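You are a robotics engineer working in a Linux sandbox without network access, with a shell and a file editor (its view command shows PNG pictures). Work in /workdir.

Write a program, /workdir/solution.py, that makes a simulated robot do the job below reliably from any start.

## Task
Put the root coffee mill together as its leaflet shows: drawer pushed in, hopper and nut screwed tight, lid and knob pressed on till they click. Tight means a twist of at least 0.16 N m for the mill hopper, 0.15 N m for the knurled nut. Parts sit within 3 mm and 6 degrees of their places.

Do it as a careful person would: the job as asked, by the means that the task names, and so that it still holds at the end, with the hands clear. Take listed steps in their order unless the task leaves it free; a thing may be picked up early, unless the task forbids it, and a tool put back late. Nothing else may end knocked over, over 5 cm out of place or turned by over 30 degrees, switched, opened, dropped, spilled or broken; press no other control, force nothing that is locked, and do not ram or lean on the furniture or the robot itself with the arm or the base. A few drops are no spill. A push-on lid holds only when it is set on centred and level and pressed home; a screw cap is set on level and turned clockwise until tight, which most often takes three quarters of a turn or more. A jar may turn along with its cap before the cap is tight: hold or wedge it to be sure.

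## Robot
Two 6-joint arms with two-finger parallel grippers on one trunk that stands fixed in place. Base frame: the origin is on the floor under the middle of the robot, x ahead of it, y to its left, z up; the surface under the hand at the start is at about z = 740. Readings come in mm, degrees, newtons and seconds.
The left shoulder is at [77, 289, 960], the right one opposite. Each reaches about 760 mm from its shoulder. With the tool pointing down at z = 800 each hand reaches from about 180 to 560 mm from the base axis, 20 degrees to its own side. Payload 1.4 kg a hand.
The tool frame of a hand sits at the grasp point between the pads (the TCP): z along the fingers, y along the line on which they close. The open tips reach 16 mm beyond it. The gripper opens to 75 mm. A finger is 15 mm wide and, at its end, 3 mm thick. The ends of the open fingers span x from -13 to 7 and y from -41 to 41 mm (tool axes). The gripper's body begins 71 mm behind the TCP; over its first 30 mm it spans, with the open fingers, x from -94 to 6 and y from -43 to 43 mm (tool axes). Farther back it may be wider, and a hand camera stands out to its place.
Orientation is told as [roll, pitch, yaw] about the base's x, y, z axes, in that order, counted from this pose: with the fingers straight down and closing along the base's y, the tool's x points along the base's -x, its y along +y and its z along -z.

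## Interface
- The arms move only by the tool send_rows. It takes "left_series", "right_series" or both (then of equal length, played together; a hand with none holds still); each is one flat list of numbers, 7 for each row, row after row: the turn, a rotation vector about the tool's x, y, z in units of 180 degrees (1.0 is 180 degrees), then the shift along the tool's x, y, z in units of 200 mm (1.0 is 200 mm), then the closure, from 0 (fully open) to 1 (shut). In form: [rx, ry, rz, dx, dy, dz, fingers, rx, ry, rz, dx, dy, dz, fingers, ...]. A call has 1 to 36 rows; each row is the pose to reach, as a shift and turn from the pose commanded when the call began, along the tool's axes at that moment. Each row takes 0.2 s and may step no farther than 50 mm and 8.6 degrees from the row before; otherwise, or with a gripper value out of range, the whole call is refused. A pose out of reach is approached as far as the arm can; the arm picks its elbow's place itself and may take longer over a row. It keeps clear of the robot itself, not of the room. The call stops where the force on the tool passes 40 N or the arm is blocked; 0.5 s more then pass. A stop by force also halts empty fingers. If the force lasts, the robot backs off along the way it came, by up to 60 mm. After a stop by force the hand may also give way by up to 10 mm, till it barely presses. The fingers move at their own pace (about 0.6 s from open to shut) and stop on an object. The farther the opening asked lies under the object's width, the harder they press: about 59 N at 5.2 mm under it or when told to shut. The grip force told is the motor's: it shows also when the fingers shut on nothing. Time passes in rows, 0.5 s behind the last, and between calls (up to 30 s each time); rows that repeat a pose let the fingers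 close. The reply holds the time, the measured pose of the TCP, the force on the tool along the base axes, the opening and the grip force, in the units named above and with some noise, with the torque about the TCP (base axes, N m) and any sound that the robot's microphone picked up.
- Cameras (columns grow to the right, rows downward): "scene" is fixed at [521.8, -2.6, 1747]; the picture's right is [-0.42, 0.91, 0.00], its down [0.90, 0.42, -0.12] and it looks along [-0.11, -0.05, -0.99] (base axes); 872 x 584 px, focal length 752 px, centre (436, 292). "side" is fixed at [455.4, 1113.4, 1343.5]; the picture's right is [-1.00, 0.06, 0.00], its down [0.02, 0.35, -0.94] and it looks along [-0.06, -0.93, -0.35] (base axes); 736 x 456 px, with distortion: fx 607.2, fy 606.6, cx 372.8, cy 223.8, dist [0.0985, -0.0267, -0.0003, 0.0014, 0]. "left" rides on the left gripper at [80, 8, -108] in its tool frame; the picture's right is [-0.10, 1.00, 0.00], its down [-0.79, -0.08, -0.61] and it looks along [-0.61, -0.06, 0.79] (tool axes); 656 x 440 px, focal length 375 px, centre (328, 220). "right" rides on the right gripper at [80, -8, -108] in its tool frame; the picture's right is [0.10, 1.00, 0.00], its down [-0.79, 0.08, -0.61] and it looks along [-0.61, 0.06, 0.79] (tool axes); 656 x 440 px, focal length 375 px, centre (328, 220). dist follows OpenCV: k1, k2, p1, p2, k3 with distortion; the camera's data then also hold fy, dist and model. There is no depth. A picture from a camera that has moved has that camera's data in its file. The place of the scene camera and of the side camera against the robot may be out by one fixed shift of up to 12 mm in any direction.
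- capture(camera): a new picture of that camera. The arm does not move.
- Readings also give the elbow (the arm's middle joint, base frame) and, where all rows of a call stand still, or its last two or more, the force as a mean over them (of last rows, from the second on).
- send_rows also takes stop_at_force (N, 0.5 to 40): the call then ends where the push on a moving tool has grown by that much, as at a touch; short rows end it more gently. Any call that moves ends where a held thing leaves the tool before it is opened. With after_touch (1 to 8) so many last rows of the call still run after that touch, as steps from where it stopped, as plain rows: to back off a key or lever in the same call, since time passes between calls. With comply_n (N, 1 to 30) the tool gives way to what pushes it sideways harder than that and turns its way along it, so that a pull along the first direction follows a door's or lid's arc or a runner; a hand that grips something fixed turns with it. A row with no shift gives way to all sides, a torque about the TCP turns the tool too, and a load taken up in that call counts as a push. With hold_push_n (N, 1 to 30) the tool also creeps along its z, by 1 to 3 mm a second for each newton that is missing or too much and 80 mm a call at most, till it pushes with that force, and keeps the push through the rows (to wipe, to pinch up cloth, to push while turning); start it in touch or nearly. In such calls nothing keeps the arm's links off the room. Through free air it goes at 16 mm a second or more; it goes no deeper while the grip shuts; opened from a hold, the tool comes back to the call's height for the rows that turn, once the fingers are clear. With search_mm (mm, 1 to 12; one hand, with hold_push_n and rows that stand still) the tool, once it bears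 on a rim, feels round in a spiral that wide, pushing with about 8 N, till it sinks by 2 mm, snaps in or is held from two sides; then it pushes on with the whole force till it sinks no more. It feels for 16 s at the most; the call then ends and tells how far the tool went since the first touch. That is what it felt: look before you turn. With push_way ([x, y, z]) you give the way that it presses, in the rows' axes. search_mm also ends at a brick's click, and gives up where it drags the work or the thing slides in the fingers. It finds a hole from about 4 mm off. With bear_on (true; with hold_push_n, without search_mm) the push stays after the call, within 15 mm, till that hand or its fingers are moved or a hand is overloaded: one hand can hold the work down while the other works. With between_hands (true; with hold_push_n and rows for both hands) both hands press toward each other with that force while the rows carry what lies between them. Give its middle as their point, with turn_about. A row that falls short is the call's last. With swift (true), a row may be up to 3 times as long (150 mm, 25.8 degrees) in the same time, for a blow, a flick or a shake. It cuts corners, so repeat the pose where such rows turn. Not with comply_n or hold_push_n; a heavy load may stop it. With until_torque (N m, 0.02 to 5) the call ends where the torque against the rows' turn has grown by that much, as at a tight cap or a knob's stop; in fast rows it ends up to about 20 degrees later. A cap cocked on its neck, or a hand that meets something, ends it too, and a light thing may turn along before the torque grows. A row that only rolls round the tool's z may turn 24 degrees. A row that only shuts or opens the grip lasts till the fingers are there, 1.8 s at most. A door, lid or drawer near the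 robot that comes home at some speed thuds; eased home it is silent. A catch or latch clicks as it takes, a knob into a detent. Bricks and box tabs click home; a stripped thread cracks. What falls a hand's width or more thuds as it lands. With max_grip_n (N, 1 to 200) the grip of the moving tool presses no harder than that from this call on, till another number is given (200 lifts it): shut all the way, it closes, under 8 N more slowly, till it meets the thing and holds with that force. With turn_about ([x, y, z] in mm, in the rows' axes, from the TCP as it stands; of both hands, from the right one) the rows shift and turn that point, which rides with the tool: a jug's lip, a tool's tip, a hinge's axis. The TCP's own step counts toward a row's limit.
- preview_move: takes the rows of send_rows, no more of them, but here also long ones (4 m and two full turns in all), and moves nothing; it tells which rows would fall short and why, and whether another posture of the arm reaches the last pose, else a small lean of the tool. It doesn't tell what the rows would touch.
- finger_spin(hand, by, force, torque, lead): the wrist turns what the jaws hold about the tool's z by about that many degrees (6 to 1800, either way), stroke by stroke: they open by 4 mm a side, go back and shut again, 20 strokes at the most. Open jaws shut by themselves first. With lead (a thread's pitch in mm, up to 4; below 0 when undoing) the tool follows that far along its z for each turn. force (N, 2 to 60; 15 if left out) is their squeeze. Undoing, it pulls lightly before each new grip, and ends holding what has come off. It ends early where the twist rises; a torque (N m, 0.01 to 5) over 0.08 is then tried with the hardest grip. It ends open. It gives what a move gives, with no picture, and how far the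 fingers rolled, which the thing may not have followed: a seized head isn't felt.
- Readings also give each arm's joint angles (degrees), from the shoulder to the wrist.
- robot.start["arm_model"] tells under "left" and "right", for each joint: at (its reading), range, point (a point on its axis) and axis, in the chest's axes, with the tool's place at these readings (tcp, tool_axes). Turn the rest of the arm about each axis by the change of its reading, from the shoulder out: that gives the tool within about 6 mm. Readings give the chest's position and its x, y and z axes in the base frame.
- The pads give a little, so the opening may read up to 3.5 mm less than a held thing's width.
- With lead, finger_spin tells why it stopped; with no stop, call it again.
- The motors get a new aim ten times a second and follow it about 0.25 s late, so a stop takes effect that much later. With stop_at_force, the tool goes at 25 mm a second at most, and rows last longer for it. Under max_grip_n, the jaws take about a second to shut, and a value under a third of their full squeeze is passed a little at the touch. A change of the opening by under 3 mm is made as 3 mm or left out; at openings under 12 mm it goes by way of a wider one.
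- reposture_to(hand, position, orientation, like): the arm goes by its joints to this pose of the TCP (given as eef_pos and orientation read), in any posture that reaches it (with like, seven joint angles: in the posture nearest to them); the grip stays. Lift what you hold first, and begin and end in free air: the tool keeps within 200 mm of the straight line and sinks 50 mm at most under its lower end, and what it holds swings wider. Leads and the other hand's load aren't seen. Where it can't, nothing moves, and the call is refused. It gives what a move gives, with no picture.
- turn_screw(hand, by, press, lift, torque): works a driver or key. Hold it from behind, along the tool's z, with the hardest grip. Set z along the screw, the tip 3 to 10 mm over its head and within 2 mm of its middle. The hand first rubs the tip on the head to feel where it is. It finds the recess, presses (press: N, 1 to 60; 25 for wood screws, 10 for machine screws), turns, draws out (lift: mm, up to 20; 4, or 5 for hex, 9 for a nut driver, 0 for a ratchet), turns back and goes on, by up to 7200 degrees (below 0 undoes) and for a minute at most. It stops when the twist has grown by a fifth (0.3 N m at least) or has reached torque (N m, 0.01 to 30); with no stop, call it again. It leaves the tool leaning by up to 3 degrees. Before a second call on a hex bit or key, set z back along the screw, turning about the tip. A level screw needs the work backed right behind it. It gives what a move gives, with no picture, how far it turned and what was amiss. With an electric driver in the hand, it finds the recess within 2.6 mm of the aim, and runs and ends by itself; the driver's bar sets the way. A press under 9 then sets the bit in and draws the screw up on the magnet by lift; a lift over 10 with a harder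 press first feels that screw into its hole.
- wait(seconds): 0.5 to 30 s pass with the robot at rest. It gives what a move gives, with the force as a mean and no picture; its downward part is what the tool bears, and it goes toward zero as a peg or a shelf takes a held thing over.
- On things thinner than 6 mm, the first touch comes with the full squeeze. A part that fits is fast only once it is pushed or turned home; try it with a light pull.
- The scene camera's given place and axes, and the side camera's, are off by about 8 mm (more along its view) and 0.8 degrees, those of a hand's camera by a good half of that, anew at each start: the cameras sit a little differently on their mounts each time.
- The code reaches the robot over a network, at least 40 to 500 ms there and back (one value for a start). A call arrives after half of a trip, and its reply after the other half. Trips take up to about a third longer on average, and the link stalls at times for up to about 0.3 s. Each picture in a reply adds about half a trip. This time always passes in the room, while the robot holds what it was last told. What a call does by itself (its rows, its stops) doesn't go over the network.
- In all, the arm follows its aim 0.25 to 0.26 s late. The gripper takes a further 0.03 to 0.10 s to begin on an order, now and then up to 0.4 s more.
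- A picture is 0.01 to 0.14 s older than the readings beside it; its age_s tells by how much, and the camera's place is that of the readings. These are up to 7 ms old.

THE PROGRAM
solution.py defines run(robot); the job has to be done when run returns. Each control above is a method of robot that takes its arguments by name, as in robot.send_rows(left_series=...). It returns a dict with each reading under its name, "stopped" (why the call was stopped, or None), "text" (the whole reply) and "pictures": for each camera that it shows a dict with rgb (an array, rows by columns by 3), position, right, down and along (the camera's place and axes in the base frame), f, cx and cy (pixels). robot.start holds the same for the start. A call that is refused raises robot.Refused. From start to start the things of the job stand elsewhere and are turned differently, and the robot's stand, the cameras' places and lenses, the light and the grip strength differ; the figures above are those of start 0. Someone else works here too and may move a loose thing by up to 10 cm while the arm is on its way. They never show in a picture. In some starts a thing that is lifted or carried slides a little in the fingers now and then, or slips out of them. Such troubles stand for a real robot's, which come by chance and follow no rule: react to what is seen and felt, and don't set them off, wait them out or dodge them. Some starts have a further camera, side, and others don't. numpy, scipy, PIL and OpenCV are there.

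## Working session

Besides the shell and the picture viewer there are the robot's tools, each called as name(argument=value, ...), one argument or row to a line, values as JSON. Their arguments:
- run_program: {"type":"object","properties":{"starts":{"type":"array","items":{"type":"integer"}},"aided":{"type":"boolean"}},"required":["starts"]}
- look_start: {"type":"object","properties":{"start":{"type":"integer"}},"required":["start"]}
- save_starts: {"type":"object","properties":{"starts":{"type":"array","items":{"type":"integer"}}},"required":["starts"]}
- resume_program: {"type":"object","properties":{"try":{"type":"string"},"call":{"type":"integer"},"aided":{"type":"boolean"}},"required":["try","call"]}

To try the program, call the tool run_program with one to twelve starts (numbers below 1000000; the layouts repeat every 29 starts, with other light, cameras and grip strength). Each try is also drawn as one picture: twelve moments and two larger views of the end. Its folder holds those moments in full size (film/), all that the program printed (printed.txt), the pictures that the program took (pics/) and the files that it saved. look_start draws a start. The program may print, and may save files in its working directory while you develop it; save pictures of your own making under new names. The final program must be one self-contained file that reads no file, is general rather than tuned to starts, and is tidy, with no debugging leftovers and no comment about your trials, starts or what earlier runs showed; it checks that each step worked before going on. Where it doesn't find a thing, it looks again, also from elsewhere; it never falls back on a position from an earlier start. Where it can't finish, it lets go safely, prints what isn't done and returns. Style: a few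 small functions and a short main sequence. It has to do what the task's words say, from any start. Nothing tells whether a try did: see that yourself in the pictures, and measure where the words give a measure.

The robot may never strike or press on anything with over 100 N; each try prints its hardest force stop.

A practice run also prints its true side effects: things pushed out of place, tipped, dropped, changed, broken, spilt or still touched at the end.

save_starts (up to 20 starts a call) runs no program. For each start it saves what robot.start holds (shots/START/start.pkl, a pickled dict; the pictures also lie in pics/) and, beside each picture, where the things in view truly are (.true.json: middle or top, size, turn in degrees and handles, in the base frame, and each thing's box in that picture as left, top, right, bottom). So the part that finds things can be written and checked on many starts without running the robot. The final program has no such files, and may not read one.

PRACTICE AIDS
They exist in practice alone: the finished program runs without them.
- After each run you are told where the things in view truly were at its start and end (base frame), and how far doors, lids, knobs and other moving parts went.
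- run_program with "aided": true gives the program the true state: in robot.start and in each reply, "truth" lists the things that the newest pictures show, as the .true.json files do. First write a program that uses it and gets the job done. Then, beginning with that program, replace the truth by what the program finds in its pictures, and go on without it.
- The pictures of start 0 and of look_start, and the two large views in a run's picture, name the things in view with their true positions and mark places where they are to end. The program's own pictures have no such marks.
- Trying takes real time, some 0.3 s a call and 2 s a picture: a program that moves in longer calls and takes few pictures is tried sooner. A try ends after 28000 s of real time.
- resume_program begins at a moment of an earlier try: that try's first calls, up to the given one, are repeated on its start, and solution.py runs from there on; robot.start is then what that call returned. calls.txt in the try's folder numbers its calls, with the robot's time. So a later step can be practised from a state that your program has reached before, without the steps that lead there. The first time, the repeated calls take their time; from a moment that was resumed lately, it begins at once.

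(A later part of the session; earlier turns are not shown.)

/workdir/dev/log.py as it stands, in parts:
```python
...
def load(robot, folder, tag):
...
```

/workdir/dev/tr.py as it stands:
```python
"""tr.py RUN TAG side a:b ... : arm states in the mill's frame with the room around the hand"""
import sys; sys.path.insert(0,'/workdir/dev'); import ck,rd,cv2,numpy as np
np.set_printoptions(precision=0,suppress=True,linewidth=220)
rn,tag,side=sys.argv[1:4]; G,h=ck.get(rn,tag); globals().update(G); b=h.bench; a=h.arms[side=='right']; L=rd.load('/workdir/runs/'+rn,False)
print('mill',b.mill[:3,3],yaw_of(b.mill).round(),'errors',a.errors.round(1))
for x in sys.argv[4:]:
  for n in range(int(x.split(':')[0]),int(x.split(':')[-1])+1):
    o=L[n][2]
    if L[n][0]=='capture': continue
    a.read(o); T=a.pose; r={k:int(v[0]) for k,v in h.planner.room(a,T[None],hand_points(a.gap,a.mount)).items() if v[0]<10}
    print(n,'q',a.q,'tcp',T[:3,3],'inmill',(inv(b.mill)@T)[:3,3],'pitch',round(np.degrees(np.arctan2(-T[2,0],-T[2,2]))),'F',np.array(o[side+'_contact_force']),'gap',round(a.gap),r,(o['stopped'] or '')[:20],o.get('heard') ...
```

```bash
cd /workdir; export OMP_NUM_THREADS=1; python3 dev/tr.py 045_start41 1 left 80:86 99:105; python3 dev/tr.py 045_start76 1 left 178:200; python3 dev/tr.py 045_start56 1 right 58:64 77:83 96:104
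```

```text
mill [531.   6. 740.] 180.0 errors [  0.  -0.   0.  -2.   0.  -3.  -8. -13.  -0.]
80 q [-43.  55.  71.  56.  -1.  50.] tcp [400.  13. 775.] inmill [131.  -7.  35.] pitch 0 F [-1.  1.  0.] gap 30 {}   
82 q [-40.  64.  50.  67.  -0.  53.] tcp [443.   4. 786.] inmill [88.  3. 46.] pitch 1 F [ 3. -4.  4.] gap 30 {'drawer': 1, 'mill': 6}   
83 q [-40.  65.  49.  66.   1.  53.] tcp [453.   4. 788.] inmill [78.  2. 48.] pitch 1 F [-7. -0.  2.] gap 29 {'drawer': -1, 'mill': 0}   
84 q [-40.  64.  50.  66.   1.  53.] tcp [449.   4. 788.] inmill [81.  3. 48.] pitch 1 F [ 2. -3.  4.] gap 30 {'drawer': -1, 'mill': 0}   
85 q [-41.  58.  62.  58.   2.  52.] tcp [437.   4. 786.] inmill [93.  2. 46.] pitch 1 F [ 6. -2.  3.] gap 30 {'drawer': 5}   
86 q [-34.  45.  70.  56.  -1.   4.] tcp [431.  28. 851.] inmill [100. -22. 111.] pitch 11 F [ 0. -0. -0.] gap 30 {}   
99 q [-41.  58.  63.  60.  -1.  52.] tcp [419.  10. 779.] inmill [111.  -4.  39.] pitch 1 F [ 3. -3.  0.] gap 30 {}   
101 q [-40.  66.  51.  66.  -1.  54.] tcp [440.  10. 772.] inmill [90. -4. 32.] pitch 0 F [-5.  4. -1.] gap 30 {'drawer': 0, 'mill': 2}   
102 q [-40.  66.  51.  66.  -0.  53.] tcp [443.  10. 772.] inmill [87. -4. 32.] pitch 0 F [-5. -1. -0.] gap 29 {'drawer': -1, 'mill': 1}   
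103 q [-40.  66.  50.  66.  -1.  53.] tcp [441.  10. 773.] inmill [90. -4. 33.] pitch 0 F [-6.  5. -0.] gap 30 {'drawer': 0, 'mill': 3}   
104 q [-42.  60.  63.  60.  -1.  51.] tcp [415.  10. 769.] inmill [116.  -4.  29.] pitch 0 F [ 2. -3.  0.] gap 30 {}   
105 q [-34.  44.  71.  52.  -1.   4.] tcp [441.  25. 859.] inmill [ 90. -19. 119.] pitch 15 F [-0. -1. -1.] gap 30 {}   
mill [ 524. -161.  740.] 135.0 errors [  0.   0.  -0.  -2.   0.  -2. -18. -15.  -0.]
178 q [ 75. -10.  95.  80.  -0.   0.] tcp [ 103.  518. 1058.] inmill [ 778. -183.  318.] pitch 16 F [-1. -0.  0.] gap 30 {}   
179 q [-43.  36.  90.  11.  -3.   4.] tcp [441. -84. 872.] inmill [114.   4. 132.] pitch 44 F [-0. -0.  3.] gap 30 {}   
180 q [-42.  47.  97.  -7.  -3.   4.] tcp [445. -83. 775.] inmill [111.   1.  35.] pitch 45 F [0. 0. 0.] gap 30 {}   
182 q [-42.  54.  84.  -2.  -2.   4.] tcp [ 475. -109.  776.] inmill [72. -2. 36.] pitch 46 F [ 4. -4. -2.] gap 30 {'drawer': 3, 'mill': 3} stopped in row 11 (l  
183 q [-42.  54.  84.  -2.  -2.   4.] tcp [ 474. -109.  777.] inmill [72. -2. 37.] pitch 46 F [ 3. -3. -1.] gap 44 {'drawer': 3, 'mill': 3}   
184 q [-42.  53.  84.  -2.  -2.   4.] tcp [ 474. -109.  778.] inmill [72. -2. 38.] pitch 46 F [ 2. -2. -2.] gap 44 {'drawer': 3, 'mill': 4}   
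185 q [-42.  46.  81.   9.  -3.   4.] tcp [ 476. -109.  848.] inmill [ 71.  -2. 108.] pitch 46 F [-2.  1. -1.] gap 44 {}   
186 q [64. -5. 88. 77.  1.  0.] tcp [ 163.  538. 1070.] inmill [ 749. -239.  330.] pitch 21 F [2. 4. 4.] gap 44 {}   
187 q [ 75. -11.  94.  81.   1.  -0.] tcp [ 103.  516. 1065.] inmill [ 776. -181.  325.] pitch 17 F [-1. -2. -1.] gap 44 {}   
189 q [ 75. -11.  94.  81.   1.  -0.] tcp [ 103.  516. 1065.] inmill [ 776. -181.  325.] pitch 17 F [-1. -3. -1.] gap 44 {}   
190 q [ 75. -11.  94.  81.   1.  -0.] tcp [ 103.  516. 1065.] inmill [ 776. -181.  325.] pitch 17 F [-1. -1.  0.] gap 44 {}   
191 q [ 75. -11.  94.  81.   1.  -0.] tcp [ 103.  516. 1065.] inmill [ 777. -181.  325.] pitch 17 F [ 0. -2. -1.] gap 44 {}   
193 q [ 75. -11.  94.  81.   1.  -0.] tcp [ 103.  516. 1065.] inmill [ 776. -181.  325.] pitch 17 F [-1. -1. -0.] gap 44 {}   
194 q [ 75. -11.  94.  81.   0.  -0.] tcp [ 103.  516. 1065.] inmill [ 776. -181.  325.] pitch 17 F [-0. -1. -0.] gap 44 {}   
195 q [ 75. -11.  94.  81.   0.  -0.] tcp [ 103.  516. 1065.] inmill [ 776. -181.  325.] pitch 17 F [-0. -2. -1.] gap 44 {}   
196 q [ 75. -11.  94.  81.   0.  -0.] tcp [ 103.  516. 1065.] inmill [ 776. -181.  325.] pitch 17 F [-0. -2. -0.] gap 44 {}   
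197 q [ 75. -11.  94.  81.   0.  -0.] tcp [ 103.  516. 1065.] inmill [ 776. -181.  325.] pitch 17 F [-0. -1. -1.] gap 44 {}   
199 q [ 75. -11.  94.  81.   0.  -0.] tcp [ 103.  516. 1065.] inmill [ 777. -181.  325.] pitch 17 F [-0. -1. -0.] gap 44 {}   
mill [ 468. -159.  740.] 135.0 errors [  0.   0.  -0.  -1.  -1.   1.   3. -12.   2.]
58 q [39. 48. 86. 48.  1. -7.] tcp [369. -72. 772.] inmill [131.   8.  32.] pitch -1 F [-0. -0. -2.] gap 30 {}   
60 q [ 34.  49.  83.  50.   5. -12.] tcp [389. -83. 779.] inmill [109.   3.  39.] pitch 0 F [-2.  4.  2.] gap 29 {}   
61 q [ 34.  49.  83.  50.   5. -12.] tcp [391. -85. 779.] inmill [106.   2.  39.] pitch 0 F [-9.  6.  1.] gap 29 {}   
62 q [ 34.  49.  83.  50.   5. -12.] tcp [389. -84. 779.] inmill [108.   3.  39.] pitch 0 F [-6.  3.  1.] gap 29 {}   
63 q [ 37.  48.  85.  48.   1. -10.] tcp [383. -82. 774.] inmill [114.   6.  34.] pitch 0 F [-1. -1.  0.] gap 30 {}   
64 q [27. 26. 97. 48.  1.  0.] tcp [ 396. -143.  871.] inmill [ 62.  39. 131.] pitch 10 F [0. 0. 0.] gap 30 {}   
77 q [ 34.  48.  83.  50.   1. -12.] tcp [400. -94. 784.] inmill [94.  2. 44.] pitch 1 F [0. 1. 4.] gap 30 {'drawer': 6, 'mill': 9}   
79 q [ 34.  48.  82.  50.   2. -13.] tcp [400. -95. 783.] inmill [93.  3. 43.] pitch 0 F [1. 3. 7.] gap 30 {'drawer': 5, 'mill': 7}   
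80 q [ 33.  48.  82.  50.   2. -13.] tcp [403. -97. 783.] inmill [90.  2. 43.] pitch 1 F [-6.  7.  8.] gap 29 {'drawer': 2, 'mill': 6}   
81 q [ 33.  48.  82.  50.   2. -13.] tcp [401. -95. 784.] inmill [92.  2. 44.] pitch 1 F [0. 3. 6.] gap 30 {'drawer': 4, 'mill': 7}   
82 q [ 35.  47.  84.  48.  -1. -11.] tcp [398. -91. 782.] inmill [97.  2. 42.] pitch 1 F [-0. -4.  6.] gap 30 {'drawer': 9}   
83 q [ 31.  14. 122.  23.  -5.  19.] tcp [ 360. -134.  841.] inmill [ 93.  59. 101.] pitch 22 F [ 1.  2. -0.] gap 30 {}   
96 q [37. 48. 85. 48.  2. -9.] tcp [381. -77. 774.] inmill [119.   3.  34.] pitch 0 F [-2. -1. -0.] gap 30 {}   
98 q [ 33.  49.  83.  49.   2. -13.] tcp [402. -99. 775.] inmill [89.  4. 35.] pitch 0 F [-0.  1. -0.] gap 30 {'drawer': 1, 'mill': 2}   
99 q [ 33.  49.  82.  49.   2. -13.] tcp [ 405. -101.  775.] inmill [86.  4. 35.] pitch 0 F [-1.  7. -0.] gap 29 {'drawer': -1, 'mill': 0}   
100 q [ 33.  49.  83.  49.   2. -13.] tcp [402. -99. 775.] inmill [89.  4. 35.] pitch 0 F [-1.  0.  0.] gap 30 {'drawer': 1, 'mill': 2}   
101 q [ 36.  48.  84.  49.   2. -10.] tcp [384. -82. 775.] inmill [113.   5.  35.] pitch 0 F [-0. -0. -1.] gap 30 {}   
102 q [ 31.  12. 122.  24.  -7.  18.] tcp [ 369. -137.  856.] inmill [ 85.  54. 116.] pitch 25 F [-1.  0. -1.] gap 30 {}   
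104 q [-5. 30. 90. 61.  1. -0.] tcp [ 415. -340.  877.] inmill [-90. 165. 137.] pitch 0 F [ 0. -0.  0.] gap 30 {}   
```

```bash
cd /workdir; for r in runs/045* runs/041*; do grep -A1 -B1 "SLID" $r/dbg.txt | grep "SLID\|fit [a-ln-z]" | awk -v r=${r#runs/} '/fit/{nm=$3; n=$5} /SLID/{print r, nm, n, $0}'; done | cut -c1-150
```

```text
045_start20 drawer n=346 [70]   SLID 0.27 0.58 [-1.7  1.2 -4.   3.8  4.2  0.1]
045_start20 crank n=237 [415]   SLID 0.42 0.49 [-1.5 -2.5  1.4 -1.9  1.9  0.2]
045_start20 crank n=236 [487]   SLID 0.41 0.47 [-0.5 -0.6  0.7 -2.6  2.3  0.3]
045_start20 crank n=237 [500]   SLID 0.32 0.43 [ 0.9  1.6 -0.2 -5.2  2.3 -0.1]
045_start20 crank n=195 [508]   SLID 0.33 0.42 [ -1.6  -3.2 -10.9 -14.7  16.6  -1.2]
045_start20 knob n=45 [842]   SLID 0.57 0.73 [-2.  -0.9  1.7 -0.9  2.1  0. ]
045_start41 spacer n=109 [397]   SLID 0.49 0.59 [ 2.5  1.2 -1.  -0.3 -0.3  0. ]
045_start56 knob n=44 [571]   SLID 0.52 0.68 [-2.4  2.8  2.2  1.5  0.9  0. ]
045_start63 hopper n=351 [199]   SLID 0.52 0.61 [-2.3 -1.4 -1.6  0.1  0.6 -0. ]
045_start64 drawer n=79 [58]   SLID 0.44 0.68 [-2.2  2.6 -2.5  7.3  7.  -0.1]
045_start64 crank n=241 [351]   SLID 0.46 0.54 [-1.4  0.5  1.1  1.3  0.2  0.2]
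045_start64 knob n=54 [594]   SLID 0.43 0.61 [ 0.1  0.2 -0.1  1.5 -4.2  0. ]
045_start7 spindle n=255 [89]   SLID 0.12 0.49 [ -3.9   1.  -22.    0.4   0.8  -0. ]
045_start7 burr n=131 [135]   SLID 0.42 0.49 [-2.4 -0.1  1.   0.2  0.5 -0. ]
045_start7 crank n=255 [475]   SLID 0.52 0.61 [ 2.8  0.4 -1.5  1.9 -4.  -0.4]
045_start74 burr n=42 [153]   SLID 0.44 0.56 [-2.7 -1.2 -2.7 -3.9  6.5  0.1]
045_start83 crank n=252 [337]   SLID 0.42 0.61 [ 0.5 -0.2 -0.5 -4.6  4.8 -0.3]
045_start83 knob n=52 [551]   SLID 0.60 0.75 [-1.9 -2.7  1.9 -1.4  1.2 -0. ]
045_start83 knob n=45 [563]   SLID 0.50 0.71 [ 2.8  0.9 -1.5  1.  -3.1  0. ]
045_start86 knob n=43 [605]   SLID 0.55 0.74 [-1.9 -0.8  1.8 -1.   3.3 -0. ]
041_start20 spindle n=218 [109]   SLID 0.32 0.42 [ 1.1  1.6  0.4  0.6 -1.4 -0. ]
041_start20 crank n=237 [420]   SLID 0.42 0.48 [-0.  -1.8  0.2 -0.9 -0.4 -0.2]
041_start22 hopper n=352 [190]   SLID 0.22 0.55 [  0.2   1.8 -24.8   1.3   0.3   0. ]
041_start22 crank n=122 [449]   SLID 0.36 0.48 [-4.9 -0.1 -0.9  0.1 11.2 -0.8]
041_start22 knob n=43 [795]   SLID 0.56 0.75 [-2.8 -1.6  1.8 -0.8  1.9 -0. ]
041_start22 knob n=51 [821]   SLID 0.64 0.77 [-1.2 -0.8  1.1  0.1 -0.8 -0. ]
041_start28 knob n=45 [791]   SLID 0.42 0.56 [-2.4 -0.8  1.9 -0.9  1.7  0. ]
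041_start44 knob n=54 [609]   SLID 0.71 0.82 [-2.5 -0.3  1.2 -0.5  0.6 -0. ]
041_start53 spindle n=252 [80]   SLID 0.16 0.51 [ -2.2  -0.3 -23.1   0.2   0.3  -0. ]
041_start56 drawer n=257 [55]   SLID 0.48 0.54 [-1.3 -1.  -2.1 -3.   4.   0.2]
041_start56 spindle n=238 [81]   SLID 0.46 0.52 [ 0.7 -0.7  0.   0.2 -0.4  0. ]
041_start56 knob n=45 [618]   SLID 0.53 0.69 [-1.6  2.1  1.1  1.1  0.4  0. ]
041_start60 hopper n=333 [260]   SLID 0.16 0.60 [-0.1 -0.5 -4.8 -0.2 -0.7 -0. ]
041_start60 crank n=227 [487]   SLID 0.39 0.46 [ 3.2  1.3 -2.3 -0.4 -0.7  1.1]
041_start67 knob n=54 [645]   SLID 0.52 0.68 [-0.4  2.3  0.6 -1.1 -2.3  0. ]
```

```bash
cd /workdir; sed -n '/STEP set_crank/,/STEP screw_nut/p' runs/045_start20/dbg.txt | sed -n '/lower/,$p' | cut -c1-170 | head -90
```

```text
[387] t=1192 lower crank
[388]   fit mill s=0.56 n=512 d=[ 1.   1.8 -5.2  0.3  0.3 -0.1]
[388]   fit crank s=0.44 n=242 d=[ 1.2  0.3 -1.1  0.1 -0.2 -0.1]
[388]    AT [  1.2   3.2 185.3] [ 0.5 -0.6] yaw 94.9 gap 19.3 lag [ 0.  -0.2 -0.3  0.1  0.  -0. ]
[389]   fit mill s=0.58 n=509 d=[ 0.1  0.3 -0.4  0.1  0.  -0.1]
[389]   fit crank s=0.43 n=242 d=[ 1.   0.1 -0.9  0.1 -0.2 -0. ]
[389]   (wide) 0.43 0.48 [ 2.8  2.3 -2.8  0.9 -0.3 -0.4]
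[389]    AT [  1.2   3.5 185.7] [ 0.6 -0.7] yaw 95.0 gap 19.3 lag [ 0.  -0.2 -0.3  0.1  0.  -0. ]
[390]   follow r 1 miss [ 0.4 -0.7  1.8] 
[391]   fit mill s=0.57 n=520 d=[ 0.3  1.  -0.3  0.1 -0.1 -0. ]
[391]   fit crank s=0.46 n=242 d=[ 0.9  0.2 -0.9  0.1 -0.3  0.1]
[391]    AT [ -1.1   0.3 183. ] [0.2 0.1] yaw 94.8 gap 19.3 lag [ 0.   0.1  0.2 -0.1  0.   0.2]
[392]   fit mill s=0.57 n=519 d=[ 0.2  0.3 -0.2  0.1 -0.  -0.1]
[392]   fit crank s=0.47 n=242 d=[ 0.9  0.2 -0.8  0.1 -0.3  0.1]
[392]    AT [ -1.1   0.5 183.1] [0.2 0.1] yaw 94.8 gap 19.3 lag [ 0.   0.1  0.2 -0.1  0.   0.2]
[393]   fit mill s=0.58 n=519 d=[ 0.2  0.2 -0.2  0.1 -0.  -0.1]
[393]   fit crank s=0.46 n=242 d=[ 0.8  0.1 -0.8  0.1 -0.3  0.1]
[393]    AT [ -1.1   0.6 183.2] [0.3 0.1] yaw 94.9 gap 19.3 lag [ 0.   0.1  0.2 -0.1  0.   0.2]
[394]   follow r 1 miss [-1.4 -0.1 -1.3] 
[395]   fit mill s=0.57 n=568 d=[-0.2  1.  -0.   0.1 -0.   0. ]
[395]   fit crank s=0.46 n=242 d=[ 0.9  0.  -0.8  0.  -0.3  0. ]
[395]    AT [ -0.4   1.8 173.4] [-0.  -0.5] yaw 94.6 gap 19.3 lag [-0.  -0.1  0.  -0.3  0.1  0.1]
[396]   follow r 0 miss [ 1.3  0.7 -0.1] 
[397]   fit mill s=0.57 n=536 d=[-0.3  0.2 -0.1  0.  -0.  -0. ]
[397]   fit crank s=0.47 n=242 d=[ 1.   0.2 -0.9  0.1 -0.3  0.1]
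[397]    AT [ -0.1  -1.7 174.5] [0.1 0.1] yaw 94.7 gap 19.3 lag [-0.1 -0.3  0.4 -0.1  0.1 -0. ]
[398]   follow r 0 miss [-1.7  0.2 -3.5] 
[399]   fit mill s=0.55 n=570 d=[ 0.9 -0.7  0.4 -0.  -0.1 -0.1]
[399]   fit crank s=0.44 n=242 d=[ 1.1  0.1 -0.9  0.  -0.4  0. ]
[399]    AT [  1.6   1.6 170.9] [-0.3 -0.6] yaw 94.6 gap 19.3 lag [-0.  -0.2 -0.3  0.   0.  -0.1]
[400]   follow r 0 miss [-0.8 -0.4 -0.5] 
[401]   fit mill s=0.55 n=554 d=[ 0.2 -0.5  0.1  0.  -0.  -0.1]
[401]   fit crank s=0.44 n=242 d=[ 0.8 -0.1 -0.7  0.  -0.3  0.1]
[401]   (wide) 0.44 0.47 [ 3.1  2.7 -3.   1.  -0.4 -0.3]
[401]    AT [  0.4   1.  174.4] [-0.  -0.2] yaw 94.6 gap 19.3 lag [ 0.   0.1 -0.2  0.   0.1 -0.1]
[402]   follow r 0 miss [-0.8  0.6 -0.4] 
[403]   fit mill s=0.56 n=548 d=[-0.9  0.6 -0.3  0.1  0.1  0. ]
[403]   fit crank s=0.47 n=242 d=[ 1.   0.1 -0.9  0.1 -0.4  0.1]
[403]    AT [  0.1   0.1 174.4] [0.2 0.2] yaw 94.7 gap 19.3 lag [-0.1  0.2 -0.5  0.3  0.1  0. ]
[404]   follow r 2 miss [-0.2 -0.5 -0. ] contact
[405]   fit mill s=0.56 n=596 d=[ 0.5 -0.7  0.1  0.  -0.1 -0.1]
[405]   fit crank s=0.46 n=242 d=[ 1.1  0.2 -0.8  0.1 -0.5  0.1]
[405]    AT [  0.4  -0.  162.6] [0.1 0.2] yaw 94.7 gap 19.3 lag [ 0.   0.2 -0.3  0.3  0.   0. ]
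[406]   follow r 1 miss [-0.2  0.2  6.2] contact
[407]   fit mill s=0.57 n=596 d=[-0.5  0.3 -0.6  0.1  0.1 -0. ]
[407]   fit crank s=0.44 n=242 d=[ 0.8 -0.1 -0.7  0.  -0.4  0.1]
[407]    AT [ -0.1   0.2 161.6] [0.3 0.6] yaw 94.6 gap 19.3 lag [ 0.   0.9 -0.1 -0.1 -0.1 -0.1]
[407]    LEAN
[409]   fit mill s=0.56 n=601 d=[-0.1 -0.5 -1.1  0.   0.1 -0. ]
[409]   fit crank s=0.43 n=242 d=[ 0.8 -0.2 -0.6  0.  -0.4  0.1]
[409]   (wide) 0.43 0.47 [ 3.4  3.  -3.2  1.2 -0.5 -0.2]
[409]    AT [  0.    1.4 161.5] [0.4 0.4] yaw 94.7 gap 19.3 lag [ 0.1  1.9  1.1  1.7 -0.3  0.1]
[410]   follow r 2 miss [0.5 0.1 1.1] 
[411]   fit mill s=0.56 n=574 d=[ 0.8  0.9  1.5  0.1 -0.2  0.1]
[411]   fit crank s=0.47 n=242 d=[ 1.   0.1 -0.7  0.1 -0.5  0.1]
[411]    AT [ -0.3  -0.2 168.1] [-0.1 -0. ] yaw 94.6 gap 19.3 lag [-0.  -0.   0.3 -0.2  0.   0. ]
[412]   follow r 3 miss [0.3 0.3 6.5] contact
[413]   fit mill s=0.56 n=596 d=[-0.7  0.7 -0.4  0.   0.   0.1]
[413]   fit crank s=0.47 n=242 d=[ 1.   0.1 -0.8  0.1 -0.5  0.2]
[413]    AT [ -0.8  -0.6 161.4] [0.5 0.6] yaw 94.7 gap 19.3 lag [-0.1  0.7  0.2 -0.3  0.   0.1]
[413]    LEAN
[415]   fit mill s=0.56 n=599 d=[-0.6  0.2 -1.3 -0.   0.1  0. ]
[415]   fit crank s=0.49 n=237 d=[-1.5 -2.5  1.4 -1.9  1.9  0.2]
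[415]   SLID 0.42 0.49 [-1.5 -2.5  1.4 -1.9  1.9  0.2]
[415]    AT [ -0.7   4.3 163.5] [-0.  -2.6] yaw 94.7 gap 19.3 lag [-0.   2.   0.8  1.9 -0.3  0. ]
[416]   follow r 2 miss [-2.2 -0.8 -2.5] 
[417]   fit mill s=0.56 n=572 d=[ 1.6  0.3  1.8  0.1 -0.3 -0.1]
[417]   fit crank s=0.51 n=238 d=[-0.1 -0.2  0.1  0.   0.  -0.1]
[417]    AT [  0.5   3.4 166.4] [-0.3 -0.8] yaw 94.7 gap 19.3 lag [ 0.  -0.1 -0.3 -0.2  0.1  0.2]
[418]   follow r 4 miss [-3.7 -1.7 -2.4] 
[419]   fit mill s=0.58 n=574 d=[ 0.2 -0.6  0.3 -0.  -0.1 -0.1]
[419]   fit crank s=0.47 n=237 d=[-0.1 -0.3  0.2 -0.   0.  -0.1]
[419]    AT [  0.3   3.3 164. ] [-0.  -1.3] yaw 99.3 gap 19.3 lag [-0.  -0.1  0.  -0.5  0.5 -0.1]
[420]   follow r 0 miss [-3.7 -1.1 -2.6] 
[421]   fit mill s=0.59 n=580 d=[ 0.   0.   0.1  0.  -0.  -0.1]
[421]   fit crank s=0.46 n=237 d=[-0.  -0.1  0.1  0.1  0.   0. ]
[421]    AT [  0.6   3.1 163.8] [-0.3 -1. ] yaw 99.3 gap 19.3 lag [-0.  -0.1 -0.1 -0.4  0.3 -0.2]
[422]   follow r 0 miss [-3.8 -0.1 -0.2] 
[423]   fit mill s=0.60 n=560 d=[-0.5  0.8 -0.3  0.  -0.   0.1]
[423]   fit crank s=0.49 n=237 d=[-0.  -0.1  0.   0.1  0.1  0. ]
[423]    AT [  0.8   2.9 166.6] [-0.4 -0.5] yaw 99.4 gap 19.3 lag [ 0.   0.2 -0.3 -0.3 -0.  -0.1]
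[424]   follow r 0 miss [-2.8 -0.8  0. ] 
[425]   fit mill s=0.58 n=567 d=[ 0.4  0.7  0.4 -0.  -0.1  0. ]
[425]   fit crank s=0.47 n=237 d=[-0.  -0.2  0.1  0.1  0.   0. ]
[425]    AT [  0.    2.8 166.3] [-0.3 -0.8] yaw 99.3 gap 19.3 lag [ 0.  -0.1  0.2 -0.6  0.1 -0.1]
[426]   follow r 1 miss [-3.2 -1.7 -1.9] 
[427]   fit mill s=0.60 n=571 d=[ 0.3 -0.2 -0.2 -0.  -0.  -0.1]
[427]   fit crank s=0.47 n=237 d=[ 0.  -0.2  0.1  0.1 -0.1 -0.1]
[427]    AT [  0.1   2.9 164.8] [-0.3 -0.5] yaw 99.5 gap 19.3 lag [ 0.1  0.  -0.3 -0.3  0.1  0.1]
[428]   follow r 0 miss [-3.2 -1.1 -2.6] 
```

```bash
cd /workdir; export OMP_NUM_THREADS=1; sed -n '/STEP screw_nut/,/STEP press_knob/p' runs/045_start20/dbg.txt | cut -c1-190 | head -90; python3 dev/tr.py 045_start20 7 right 572:612
```

```text
[573] t=1730 STEP screw_nut nut
[573] CARRY nut right pitch 48 48 cost 10.7 tip 4 ('aside', array([455.1,  18.7]), 0)
[574]   follow r 32 miss [-3.8 -0.7 -6.7] 
[575]   fit mill s=0.67 n=82 d=[ 1.3  0.7  1.4 -0.1 -0.3 -0.2]
[575]   fit nut s=0.66 n=142 d=[-0.1  1.6 -0.   0.  -0.   0. ]
[575]   fit nut s=0.66 n=142 d=[-0.6  0.  -0.   0.  -0.   0. ]
[575]   fit nut s=0.67 n=142 d=[ 0.8  0.6 -0.6  0.   0.  -0. ]
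[575] t=1738 descend
[577]   follow r 19 miss [ -2.5   0.1 -11. ] 
[578]   fit mill s=0.00 n=0 d=[0. 0. 0. 0. 0. 0.]
[579]   follow r 7 miss [ 6.5  0.6 14.7] 
[580]   fit mill s=0.00 n=0 d=[0. 0. 0. 0. 0. 0.]
[580]   fit nut s=0.64 n=139 d=[ 8.3  2.6  0.7  0.1 -0.3 -0. ]
[580] TROUBLE a pose is out of reach of the right arm
[580] t=1750 recover
[582] EVENT {'stopped': 'stopped in row 15 (right hand): the force on the tool passed its limit at 40 N (the readings are from after th'}
[582] TROUBLE the right arm did not arrive: stopped in row 15 (right hand): the force on the tool passed its limit at 40 N (the readings are from after the stop); the commanded pose is now t
[583] EVENT {'stopped': 'stopped in row 8 (right hand): the force on the tool passed its limit at 40 N (the readings are from after the'}
[584] EVENT {'stopped': 'stopped in row 14 (right hand): the force on the tool passed its limit at 40 N (the readings are from after th'}
[584] TROUBLE the right arm did not arrive: stopped in row 14 (right hand): the force on the tool passed its limit at 40 N (the readings are from after the stop); the commanded pose is now t
[584] t=1761 recover
[587]   follow r 6 miss [ 8.8 -0.8 25.4] 
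[587] t=1770 survey
[589]   follow r 93 miss [0.8 1.  8.1] 
[590]    DOUBTFUL set()
[590] CARRY nut right pitch 48 48 cost 13.8 tip 4 ('aside', array([455.1,  -5.3]), 0)
[592]   follow r 87 miss [2.9 1.1 3.9] 
[593]   fit mill s=0.67 n=174 d=[-3.6 -0.1 -1.3 -0.4  0.4  0. ]
[593]   fit nut s=0.64 n=144 d=[-5.3 -1.2 -0.  -0.   0.   0. ]
[593]   fit nut s=0.64 n=144 d=[-0.5 -0.2 -0.  -0.   0.   0. ]
[593]   fit nut s=0.65 n=144 d=[ 0.6  0.5 -0.6 -0.   0.1 -0. ]
[593] t=1793 descend
[595]   follow r 44 miss [ 2.9 -1.5  3.4] 
[596]   fit mill s=0.00 n=0 d=[0. 0. 0. 0. 0. 0.]
[597]   follow r 6 miss [-7.   0.9 -7.9] 
[598]   fit mill s=0.00 n=0 d=[0. 0. 0. 0. 0. 0.]
[598]   fit nut s=0.60 n=137 d=[ 0.4 -1.   2.2  0.  -0.3 -0.1]
[599]   follow r 1 miss [ 2.8 -0.7  6.1] 
[600]   fit mill s=0.00 n=0 d=[0. 0. 0. 0. 0. 0.]
[600]   fit nut s=0.55 n=137 d=[ 1.2  0.5 -0.5 -0.  -0.1 -0. ]
[601]   follow r 1 miss [ 3.5 -0.4  7. ] 
[602]   follow r 0 miss [ 1.6  0.3 -0.9] 
[603]   follow r 1 miss [ 7.5  0.6 16.2] 
[603] TROUBLE the right hand is held up
[603] t=1826 recover
[605]   follow r 7 miss [ -4.6  -1.  -13.5] 
[605] t=1833 survey
[607]   follow r 97 miss [-0.3 -0.4  3.1] 
[608]    DOUBTFUL set()
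[608] CARRY nut right pitch 48 48 cost 12.9 tip 4 ('aside', array([455.1,  -5.3]), 0)
[610]   follow r 91 miss [1.4 2.9 5.5] 
[611]   fit mill s=0.64 n=172 d=[-0.5  0.7 -0.4  0.3  0.3 -0.1]
[611]   fit nut s=0.53 n=151 d=[-1.2 -0.2 -0.  -0.   0.   0. ]
[611]   fit nut s=0.53 n=151 d=[-0.8 -0.5 -0.  -0.   0.   0. ]
[611]   fit nut s=0.56 n=151 d=[ 0.8  0.7 -0.8 -0.   0.1 -0.1]
[611] t=1856 descend
[613]   follow r 29 miss [ 0.7  2.2 -1.7] 
[614]   fit mill s=0.00 n=0 d=[0. 0. 0. 0. 0. 0.]
[614]   fit nut s=0.54 n=138 d=[ 0.9  1.7  1.5  0.1 -0.2  0.1]
[615]   follow r 1 miss [ 3.6 -0.   6.2] 
[616]   fit mill s=0.00 n=0 d=[0. 0. 0. 0. 0. 0.]
[616]   fit nut s=0.56 n=136 d=[ 0.1 -0.4 -0.5 -0.1 -0.   0. ]
[617]   follow r 0 miss [-2.   0.1 -0.7] 
[618]   follow r 1 miss [-0.1  1.4 -0.8] 
[618] t=1878 take
[620]   follow r 2 miss [-5.5  0.1 -8. ] 
[621]   follow r 1 miss [ -6.2  -1.  -11.3] 
[622]   follow r 1 miss [-0.2 -0.8  3.3] 
[622] t=1892 put_down
[623]   follow r 77 miss [ 2.6 -0.3  1. ] 
[624]   follow r 4 miss [4.2 0.4 4.7] contact
[627]   follow r 4 miss [2.8 0.5 2.3] 
[627] CARRY nut right pitch 23 23 cost 0.9 tip 4 SEAT
[628]   follow r 89 miss [-0.9 -0.9 -2.8] 
[629]   fit mill s=0.44 n=1057 d=[-2.4  1.8  0.2  0.4  0.3  0.2]
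[629]   fit nut s=0.65 n=156 d=[ 4.9  0.3  0.   0.  -0.  -0. ]
[629]   fit nut s=0.65 n=156 d=[-0.7 -0.3  0.   0.  -0.  -0. ]
[629]   fit nut s=0.65 n=156 d=[-0.1 -0.1  0.2  0.  -0.   0. ]
[629] t=1916 descend
[631]   follow r 39 miss [ 0.5 -0.4  2.2] 
[632]   fit mill s=0.31 n=627 d=[-0.2 -0.4  0.  -0.3 -0.8 -0.5]
[633]   follow r 2 miss [0.5 0.6 1.3] 
[634]   fit mill s=0.33 n=563 d=[-0.8 -0.6  0.3  0.1  0.2 -0.3]
[634]   fit nut s=0.57 n=152 d=[ 0.4  0.4 -0.4 -0.   0.1 -0. ]
[635]   follow r 2 miss [2.8 0.4 2.2] 
[636]   fit mill s=0.30 n=472 d=[ 0.4  0.4 -0.1  0.  -0.   0.1]
[636]   fit nut s=0.64 n=145 d=[ 0.5  0.8 -0.4 -0.   0.1 -0. ]
[637]   follow r 0 miss [3.1 0.4 4.1] 
[638]   follow r 0 miss [-2.   1.  -1.6] 
[639]   follow r 0 miss [-2.3 -0.2 -2.3] 
mill [ 495. -109.  740.] 135.0 errors [ 0. -0.  1.  4. -2.  2. 16.  3. -2.]
572 q [ 23.  31.  72.  52.  10. -22.] tcp [ 493. -110.  949.] inmill [  1.   2. 209.] pitch 23 F [2. 0. 0.] gap 34 {}   
574 q [ 17.  63.  47.  33.  13. -18.] tcp [ 643. -101.  825.] inmill [ -98. -110.   85.] pitch 34 F [ 8.  1. -1.] gap 34 {}   
576 q [ 17.  63.  47.  33.  13. -18.] tcp [ 643. -101.  825.] inmill [ -98. -110.   85.] pitch 34 F [ 2.  0. -2.] gap 39 {}   
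577 q [ 19.  76.  27.  27.  14. -13.] tcp [697. -48. 821.] inmill [ -99. -186.   81.] pitch 47 F [12.  4. -3.] gap 39 {'mill': 7}   
579 q [ 19.  79.  29.  20.  14. -13.] tcp [707. -44. 797.] inmill [-104. -196.   57.] pitch 49 F [-1.  0. -0.] gap 39 {'mill': 8}   
581 q [ 19.  79.  29.  20.  14. -13.] tcp [707. -44. 797.] inmill [-104. -196.   57.] pitch 49 F [-2.  0.  0.] gap 53 {'mill': 8}   
582 q [ 19.  79.  29.  28.  14. -13.] tcp [681. -56. 776.] inmill [ -94. -169.   36.] pitch 41 F [13.  4. -3.] gap 53 {'mill': -1} stopped in row 15 (r  
583 q [ 19.  81.  28.  30.  14. -13.] tcp [673. -59. 756.] inmill [ -90. -161.   16.] pitch 39 F [13.  4. -3.] gap 53 {'mill': -5} stopped in row 8 (ri  
584 q [ 19.  81.  28.  32.  14. -14.] tcp [667. -64. 760.] inmill [ -90. -154.   20.] pitch 37 F [-9. -2. -0.] gap 53 {'mill': -3} stopped in row 14 (r  
585 q [ 19.  80.  28.  31.  15. -14.] tcp [668. -62. 761.] inmill [ -89. -156.   21.] pitch 38 F [12.  5. -0.] gap 67 {'mill': -3}   
586 q [ 19.  80.  29.  31.  14. -14.] tcp [668. -64. 760.] inmill [ -90. -155.   20.] pitch 37 F [11.  3. -1.] gap 67 {'mill': -3}   
587 q [ 19.  71.  28.  37.  15. -14.] tcp [671. -62. 846.] inmill [ -91. -157.  106.] pitch 41 F [-11.  -4.   0.] gap 67 {}   
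588 q [-73. -11.  93.  82.  -3.   1.] tcp [ 128. -503. 1067.] inmill [-19. 538. 327.] pitch 13 F [ 2. -2.  4.] gap 67 {}   
589 q [-72. -10.  93.  81.  -3.   2.] tcp [ 130. -507. 1061.] inmill [-23. 539. 321.] pitch 12 F [-1.  1.  0.] gap 67 {}   
591 q [ 15.  49.  64.  29.  15. -19.] tcp [ 616. -124.  865.] inmill [-96. -75. 125.] pitch 36 F [-10.  -2.  -2.] gap 67 {}   
592 q [ 15.  49.  64.  29.  14. -19.] tcp [ 618. -126.  866.] inmill [-98. -75. 126.] pitch 36 F [ 3.  1. -1.] gap 67 {}   
594 q [ 15.  49.  64.  29.  15. -19.] tcp [ 618. -126.  866.] inmill [-98. -75. 126.] pitch 36 F [ 1.  1. -1.] gap 39 {}   
595 q [ 23.  71.  36.  20. -10.  25.] tcp [702. -43. 835.] inmill [-100. -193.   95.] pitch 48 F [-3. -1. -1.] gap 39 {}   
597 q [ 23.  74.  42.  13. -10.  26.] tcp [692. -45. 774.] inmill [ -94. -185.   34.] pitch 46 F [-0. -0. -1.] gap 39 {'nut': 7, 'mill': 2}   
599 q [ 23.  76.  40.  11. -10.  26.] tcp [702. -44. 774.] inmill [-100. -193.   34.] pitch 48 F [ 2.  2. -1.] gap 39 {'nut': 5}   
601 q [ 23.  77.  40.  10. -11.  26.] tcp [704. -43. 771.] inmill [-100. -195.   31.] pitch 49 F [-5. -2.  1.] gap 39 {'nut': 2}   
602 q [ 23.  78.  38.  12. -11.  25.] tcp [702. -43. 763.] inmill [ -99. -193.   23.] pitch 48 F [13.  4. -2.] gap 39 {'nut': 1, 'mill': 8, 'table': 8}   
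603 q [ 23.  77.  39.  11. -10.  26.] tcp [707. -40. 780.] inmill [-101. -199.   40.] pitch 50 F [4. 2. 1.] gap 39 {'nut': 7}   
604 q [ 23.  77.  40.  11. -11.  26.] tcp [703. -41. 773.] inmill [ -99. -195.   33.] pitch 49 F [6. 3. 1.] gap 53 {'nut': 7}   
605 q [ 23.  73.  37.  18. -10.  25.] tcp [699. -44. 810.] inmill [ -99. -190.   70.] pitch 47 F [12.  4. -2.] gap 53 {'mill': 7}   
606 q [-73.  -8.  93.  79.  -1.   2.] tcp [ 140. -517. 1054.] inmill [-38. 539. 314.] pitch 12 F [ 3. -2.  3.] gap 53 {}   
607 q [-75. -10.  94.  80.   0.   0.] tcp [ 128. -506. 1056.] inmill [-21. 540. 316.] pitch 11 F [-0.  2. -0.] gap 53 {}   
609 q [ 16.  54.  50.  42.  12. -19.] tcp [ 617. -122.  877.] inmill [-95. -77. 137.] pitch 31 F [-6. -2. -2.] gap 53 {}   
610 q [ 16.  55.  49.  42.  12. -19.] tcp [ 617. -120.  878.] inmill [-93. -79. 138.] pitch 31 F [7. 2. 2.] gap 53 {}   
612 q [ 16.  55.  50.  42.  12. -19.] tcp [ 616. -120.  878.] inmill [-93. -78. 138.] pitch 31 F [ 1. -0. -1.] gap 39 {}   
```

```bash
cd /workdir/dev; export OMP_NUM_THREADS=1; cat > /tmp/x.py <<'E'
import sys; sys.path.insert(0,'/workdir/dev'); import ck,rd,numpy as np
np.set_printoptions(precision=1,suppress=True,linewidth=200)
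L=rd.load('/workdir/runs/045_start20',False)
for n in (577,579,582,583,584,587):
    nm,kw,o=L[n]
    print(n,o['text'][:700].replace('\n',' | '))
    r=np.array(kw['right_series']).reshape(-1,7); print(np.c_[r[:,:3]*180,r[:,3:6]*200][[0,len(r)//3,len(r)//2,-2,-1]], len(r))
E
python3 /tmp/x.py
```

```text
577 t: 1744.5 | left_eef_pos: [121.2, 523.9, 1057.6] | left_orientation: [0.0, -15.2, 75.0] | left_contact_force: [-0.3, 0.9, 0.2] | left_ft_torque: [0.01, 0.01, -0.02] | left_finger_gap: 75.0 | left_grip_force: 0.1 | left_joint angles: [-74.8, -10.3, 0.0, 95.2, 79.8, 90.0, 0.3] | left_elbow: [53.0, 274.0, 1219.8] | right_eef_pos: [694.2, -47.2, 836.7] | right_orientation: [-1.8, -51.0, 39.5] | right_contact_force: [11.9, 4.5, -2.7] | right_ft_torque: [-0.04, 0.08, -0.02] | right_finger_gap: 39.3 | right_grip_force: 0.0 | right_joint angles: [19.2, 76.2, 0.0, 27.4, 26.7, 76.1, -13.0] | right_elbow: [320.9, -208.9, 1023.2] | right joints allow a turn about the tool's z of: [130.0, -100.0] | chest position: [-0.0, 0.0, 959.9] | chest 
[[  0.1  -0.8  -0.   -6.8   0.1  -0.9]
 [  2.7 -14.9  -0.6 -76.7  -2.4  24.7]
 [ -0.7 -11.6   0.8 -50.6  16.   51.7]
 [  2.2 -14.5  -0.4 -73.2   0.1  28.6]
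 [  0.9 -13.2   0.1 -63.2   7.2  39.1]] 16
579 t: 1750.2 | left_eef_pos: [121.2, 523.9, 1057.6] | left_orientation: [0.0, -15.2, 75.0] | left_contact_force: [-0.5, -0.3, 0.2] | left_ft_torque: [-0.01, 0.03, -0.04] | left_finger_gap: 75.0 | left_grip_force: 0.0 | left_joint angles: [-74.8, -10.3, 0.0, 95.2, 79.8, 90.0, 0.3] | left_elbow: [53.0, 274.0, 1219.8] | right_eef_pos: [704.2, -43.3, 813.0] | right_orientation: [-2.8, -53.7, 40.5] | right_contact_force: [-0.9, 0.0, -0.2] | right_ft_torque: [-0.02, 0.0, -0.01] | right_finger_gap: 39.3 | right_grip_force: 0.1 | right_joint angles: [19.1, 79.0, 0.0, 28.9, 19.7, 75.7, -12.9] | right_elbow: [323.9, -209.1, 1010.1] | right joints allow a turn about the tool's z of: [130.0, -100.0] | chest position: [-0.0, 0.0, 959.9] | chest
[[  1.9  -2.2  -1.  -17.6 -10.7 -10.3]
 [  0.   -0.6  -0.1  31.1  -0.3  28.9]
 [  1.8  -2.5  -1.   13.2 -10.6  18.6]
 [  1.3  -2.   -0.8  18.2  -7.9  21.7]
 [  0.   -0.6  -0.1  32.2  -0.3  29.8]] 23
582 t: 1755.5 | left_eef_pos: [121.1, 524.0, 1057.6] | left_orientation: [0.0, -15.2, 75.1] | left_contact_force: [0.2, -0.3, 0.7] | left_ft_torque: [0.0, -0.03, 0.03] | left_finger_gap: 75.0 | left_grip_force: 0.1 | left_joint angles: [-74.8, -10.3, 0.0, 95.2, 79.8, 90.0, 0.3] | left_elbow: [53.0, 274.0, 1219.8] | right_eef_pos: [679.4, -54.8, 790.3] | right_orientation: [1.4, -45.8, 36.9] | right_contact_force: [13.2, 4.2, -2.8] | right_ft_torque: [-0.01, 0.09, -0.02] | right_finger_gap: 53.3 | right_grip_force: 0.1 | right_joint angles: [18.9, 79.2, 0.0, 28.7, 28.0, 75.9, -12.8] | right_elbow: [324.0, -209.1, 1009.1] | right joints allow a turn about the tool's z of: [130.0, -100.0] | chest position: [-0.0, 0.0, 959.9] | chest ax
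[[  1.9  -2.1  -1.1 -23.2 -11.3 -13.2]
 [  0.   -0.4  -0.1 -33.3  -1.1 -25.9]
 [  1.8  -2.3  -1.1 -53.3 -11.2 -38.7]
 [  1.3  -1.8  -0.8 -48.3  -8.5 -35.4]
 [  0.   -0.4  -0.1 -34.4  -1.1 -26.8]] 23
583 t: 1757.7 | left_eef_pos: [121.1, 523.9, 1057.6] | left_orientation: [0.0, -15.2, 75.1] | left_contact_force: [0.2, -1.7, -0.3] | left_ft_torque: [-0.03, 0.02, 0.05] | left_finger_gap: 75.0 | left_grip_force: 0.0 | left_joint angles: [-74.8, -10.3, 0.0, 95.2, 79.8, 90.0, 0.3] | left_elbow: [53.0, 274.0, 1219.8] | right_eef_pos: [671.6, -57.5, 769.5] | right_orientation: [2.3, -43.2, 36.2] | right_contact_force: [13.1, 3.9, -3.4] | right_ft_torque: [-0.03, 0.11, 0.01] | right_finger_gap: 53.3 | right_grip_force: 0.1 | right_joint angles: [19.0, 81.4, 0.0, 27.7, 29.5, 76.0, -12.8] | right_elbow: [325.8, -209.0, 1000.0] | right joints allow a turn about the tool's z of: [130.0, -100.0] | chest position: [-0.0, 0.0, 959.9] | chest a
[[  1.6  -1.8  -0.9 -16.8  -9.2 -11.6]
 [  1.5  -1.7  -0.8 -15.3  -8.4 -10.5]
 [ -1.4   1.6   0.8  14.5   7.9   9.2]
 [  1.2  -1.4  -0.7 -12.8  -7.   -8.7]
 [ -0.    0.   -0.    0.    0.    0. ]] 10
584 t: 1761.1 | left_eef_pos: [121.1, 523.9, 1057.6] | left_orientation: [0.0, -15.2, 75.1] | left_contact_force: [-0.2, 0.3, 0.3] | left_ft_torque: [0.02, -0.03, 0.02] | left_finger_gap: 75.0 | left_grip_force: 0.1 | left_joint angles: [-74.8, -10.3, 0.0, 95.2, 79.8, 90.0, 0.3] | left_elbow: [53.0, 274.0, 1219.8] | right_eef_pos: [666.3, -62.2, 772.7] | right_orientation: [2.5, -41.7, 36.8] | right_contact_force: [-9.4, -2.3, -0.2] | right_ft_torque: [-0.09, -0.04, -0.06] | right_finger_gap: 53.2 | right_grip_force: 0.0 | right_joint angles: [18.7, 80.7, 0.0, 27.5, 32.1, 75.6, -13.9] | right_elbow: [325.9, -210.0, 1003.1] | right joints allow a turn about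 the tool's z of: [130.0, -100.0] | chest position: [-0.1, 0.0, 959.9] | chest
[[  1.7  -1.5  -0.8 -15.2  -9.8 -12.2]
 [ -1.    9.2   2.   49.   -5.6  -5.1]
 [ -2.4  14.4   3.4  79.8  -2.2  -5.1]
 [ -3.1  15.5   3.9  88.    1.4  -2.4]
 [ -4.2  16.9   4.6 100.2   8.7   3.7]] 30
587 t: 1770.5 | left_eef_pos: [121.1, 523.9, 1057.6] | left_orientation: [0.0, -15.2, 75.1] | left_contact_force: [-0.1, -0.1, -0.5] | left_ft_torque: [0.01, -0.02, 0.02] | left_finger_gap: 75.0 | left_grip_force: 0.0 | left_joint angles: [-74.8, -10.3, 0.0, 95.2, 79.8, 90.0, 0.3] | left_elbow: [53.0, 274.0, 1219.8] | right_eef_pos: [668.8, -61.0, 860.3] | right_orientation: [1.3, -45.1, 37.8] | right_contact_force: [-11.3, -4.3, 0.5] | right_ft_torque: [0.01, -0.09, 0.02] | right_finger_gap: 67.2 | right_grip_force: 0.0 | right_joint angles: [18.6, 71.4, 0.0, 28.0, 37.4, 75.3, -13.9] | right_elbow: [316.0, -214.0, 1044.2] | right joints allow a turn about the tool's z of: [130.0, -100.0] | chest position: [-0.0, 0.0, 959.9] | chest
[[ -1.8   1.9   0.9  15.4  10.4  10.2]
 [ -0.3  -0.2  -0.1 -30.    4.1 -37.4]
 [ -2.    1.7   0.9 -21.5  14.3 -35.7]
 [  0.9  -1.6  -0.7 -47.9  -1.2 -58. ]
 [ -0.3  -0.2  -0.1 -37.    5.2 -48.5]] 23
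```

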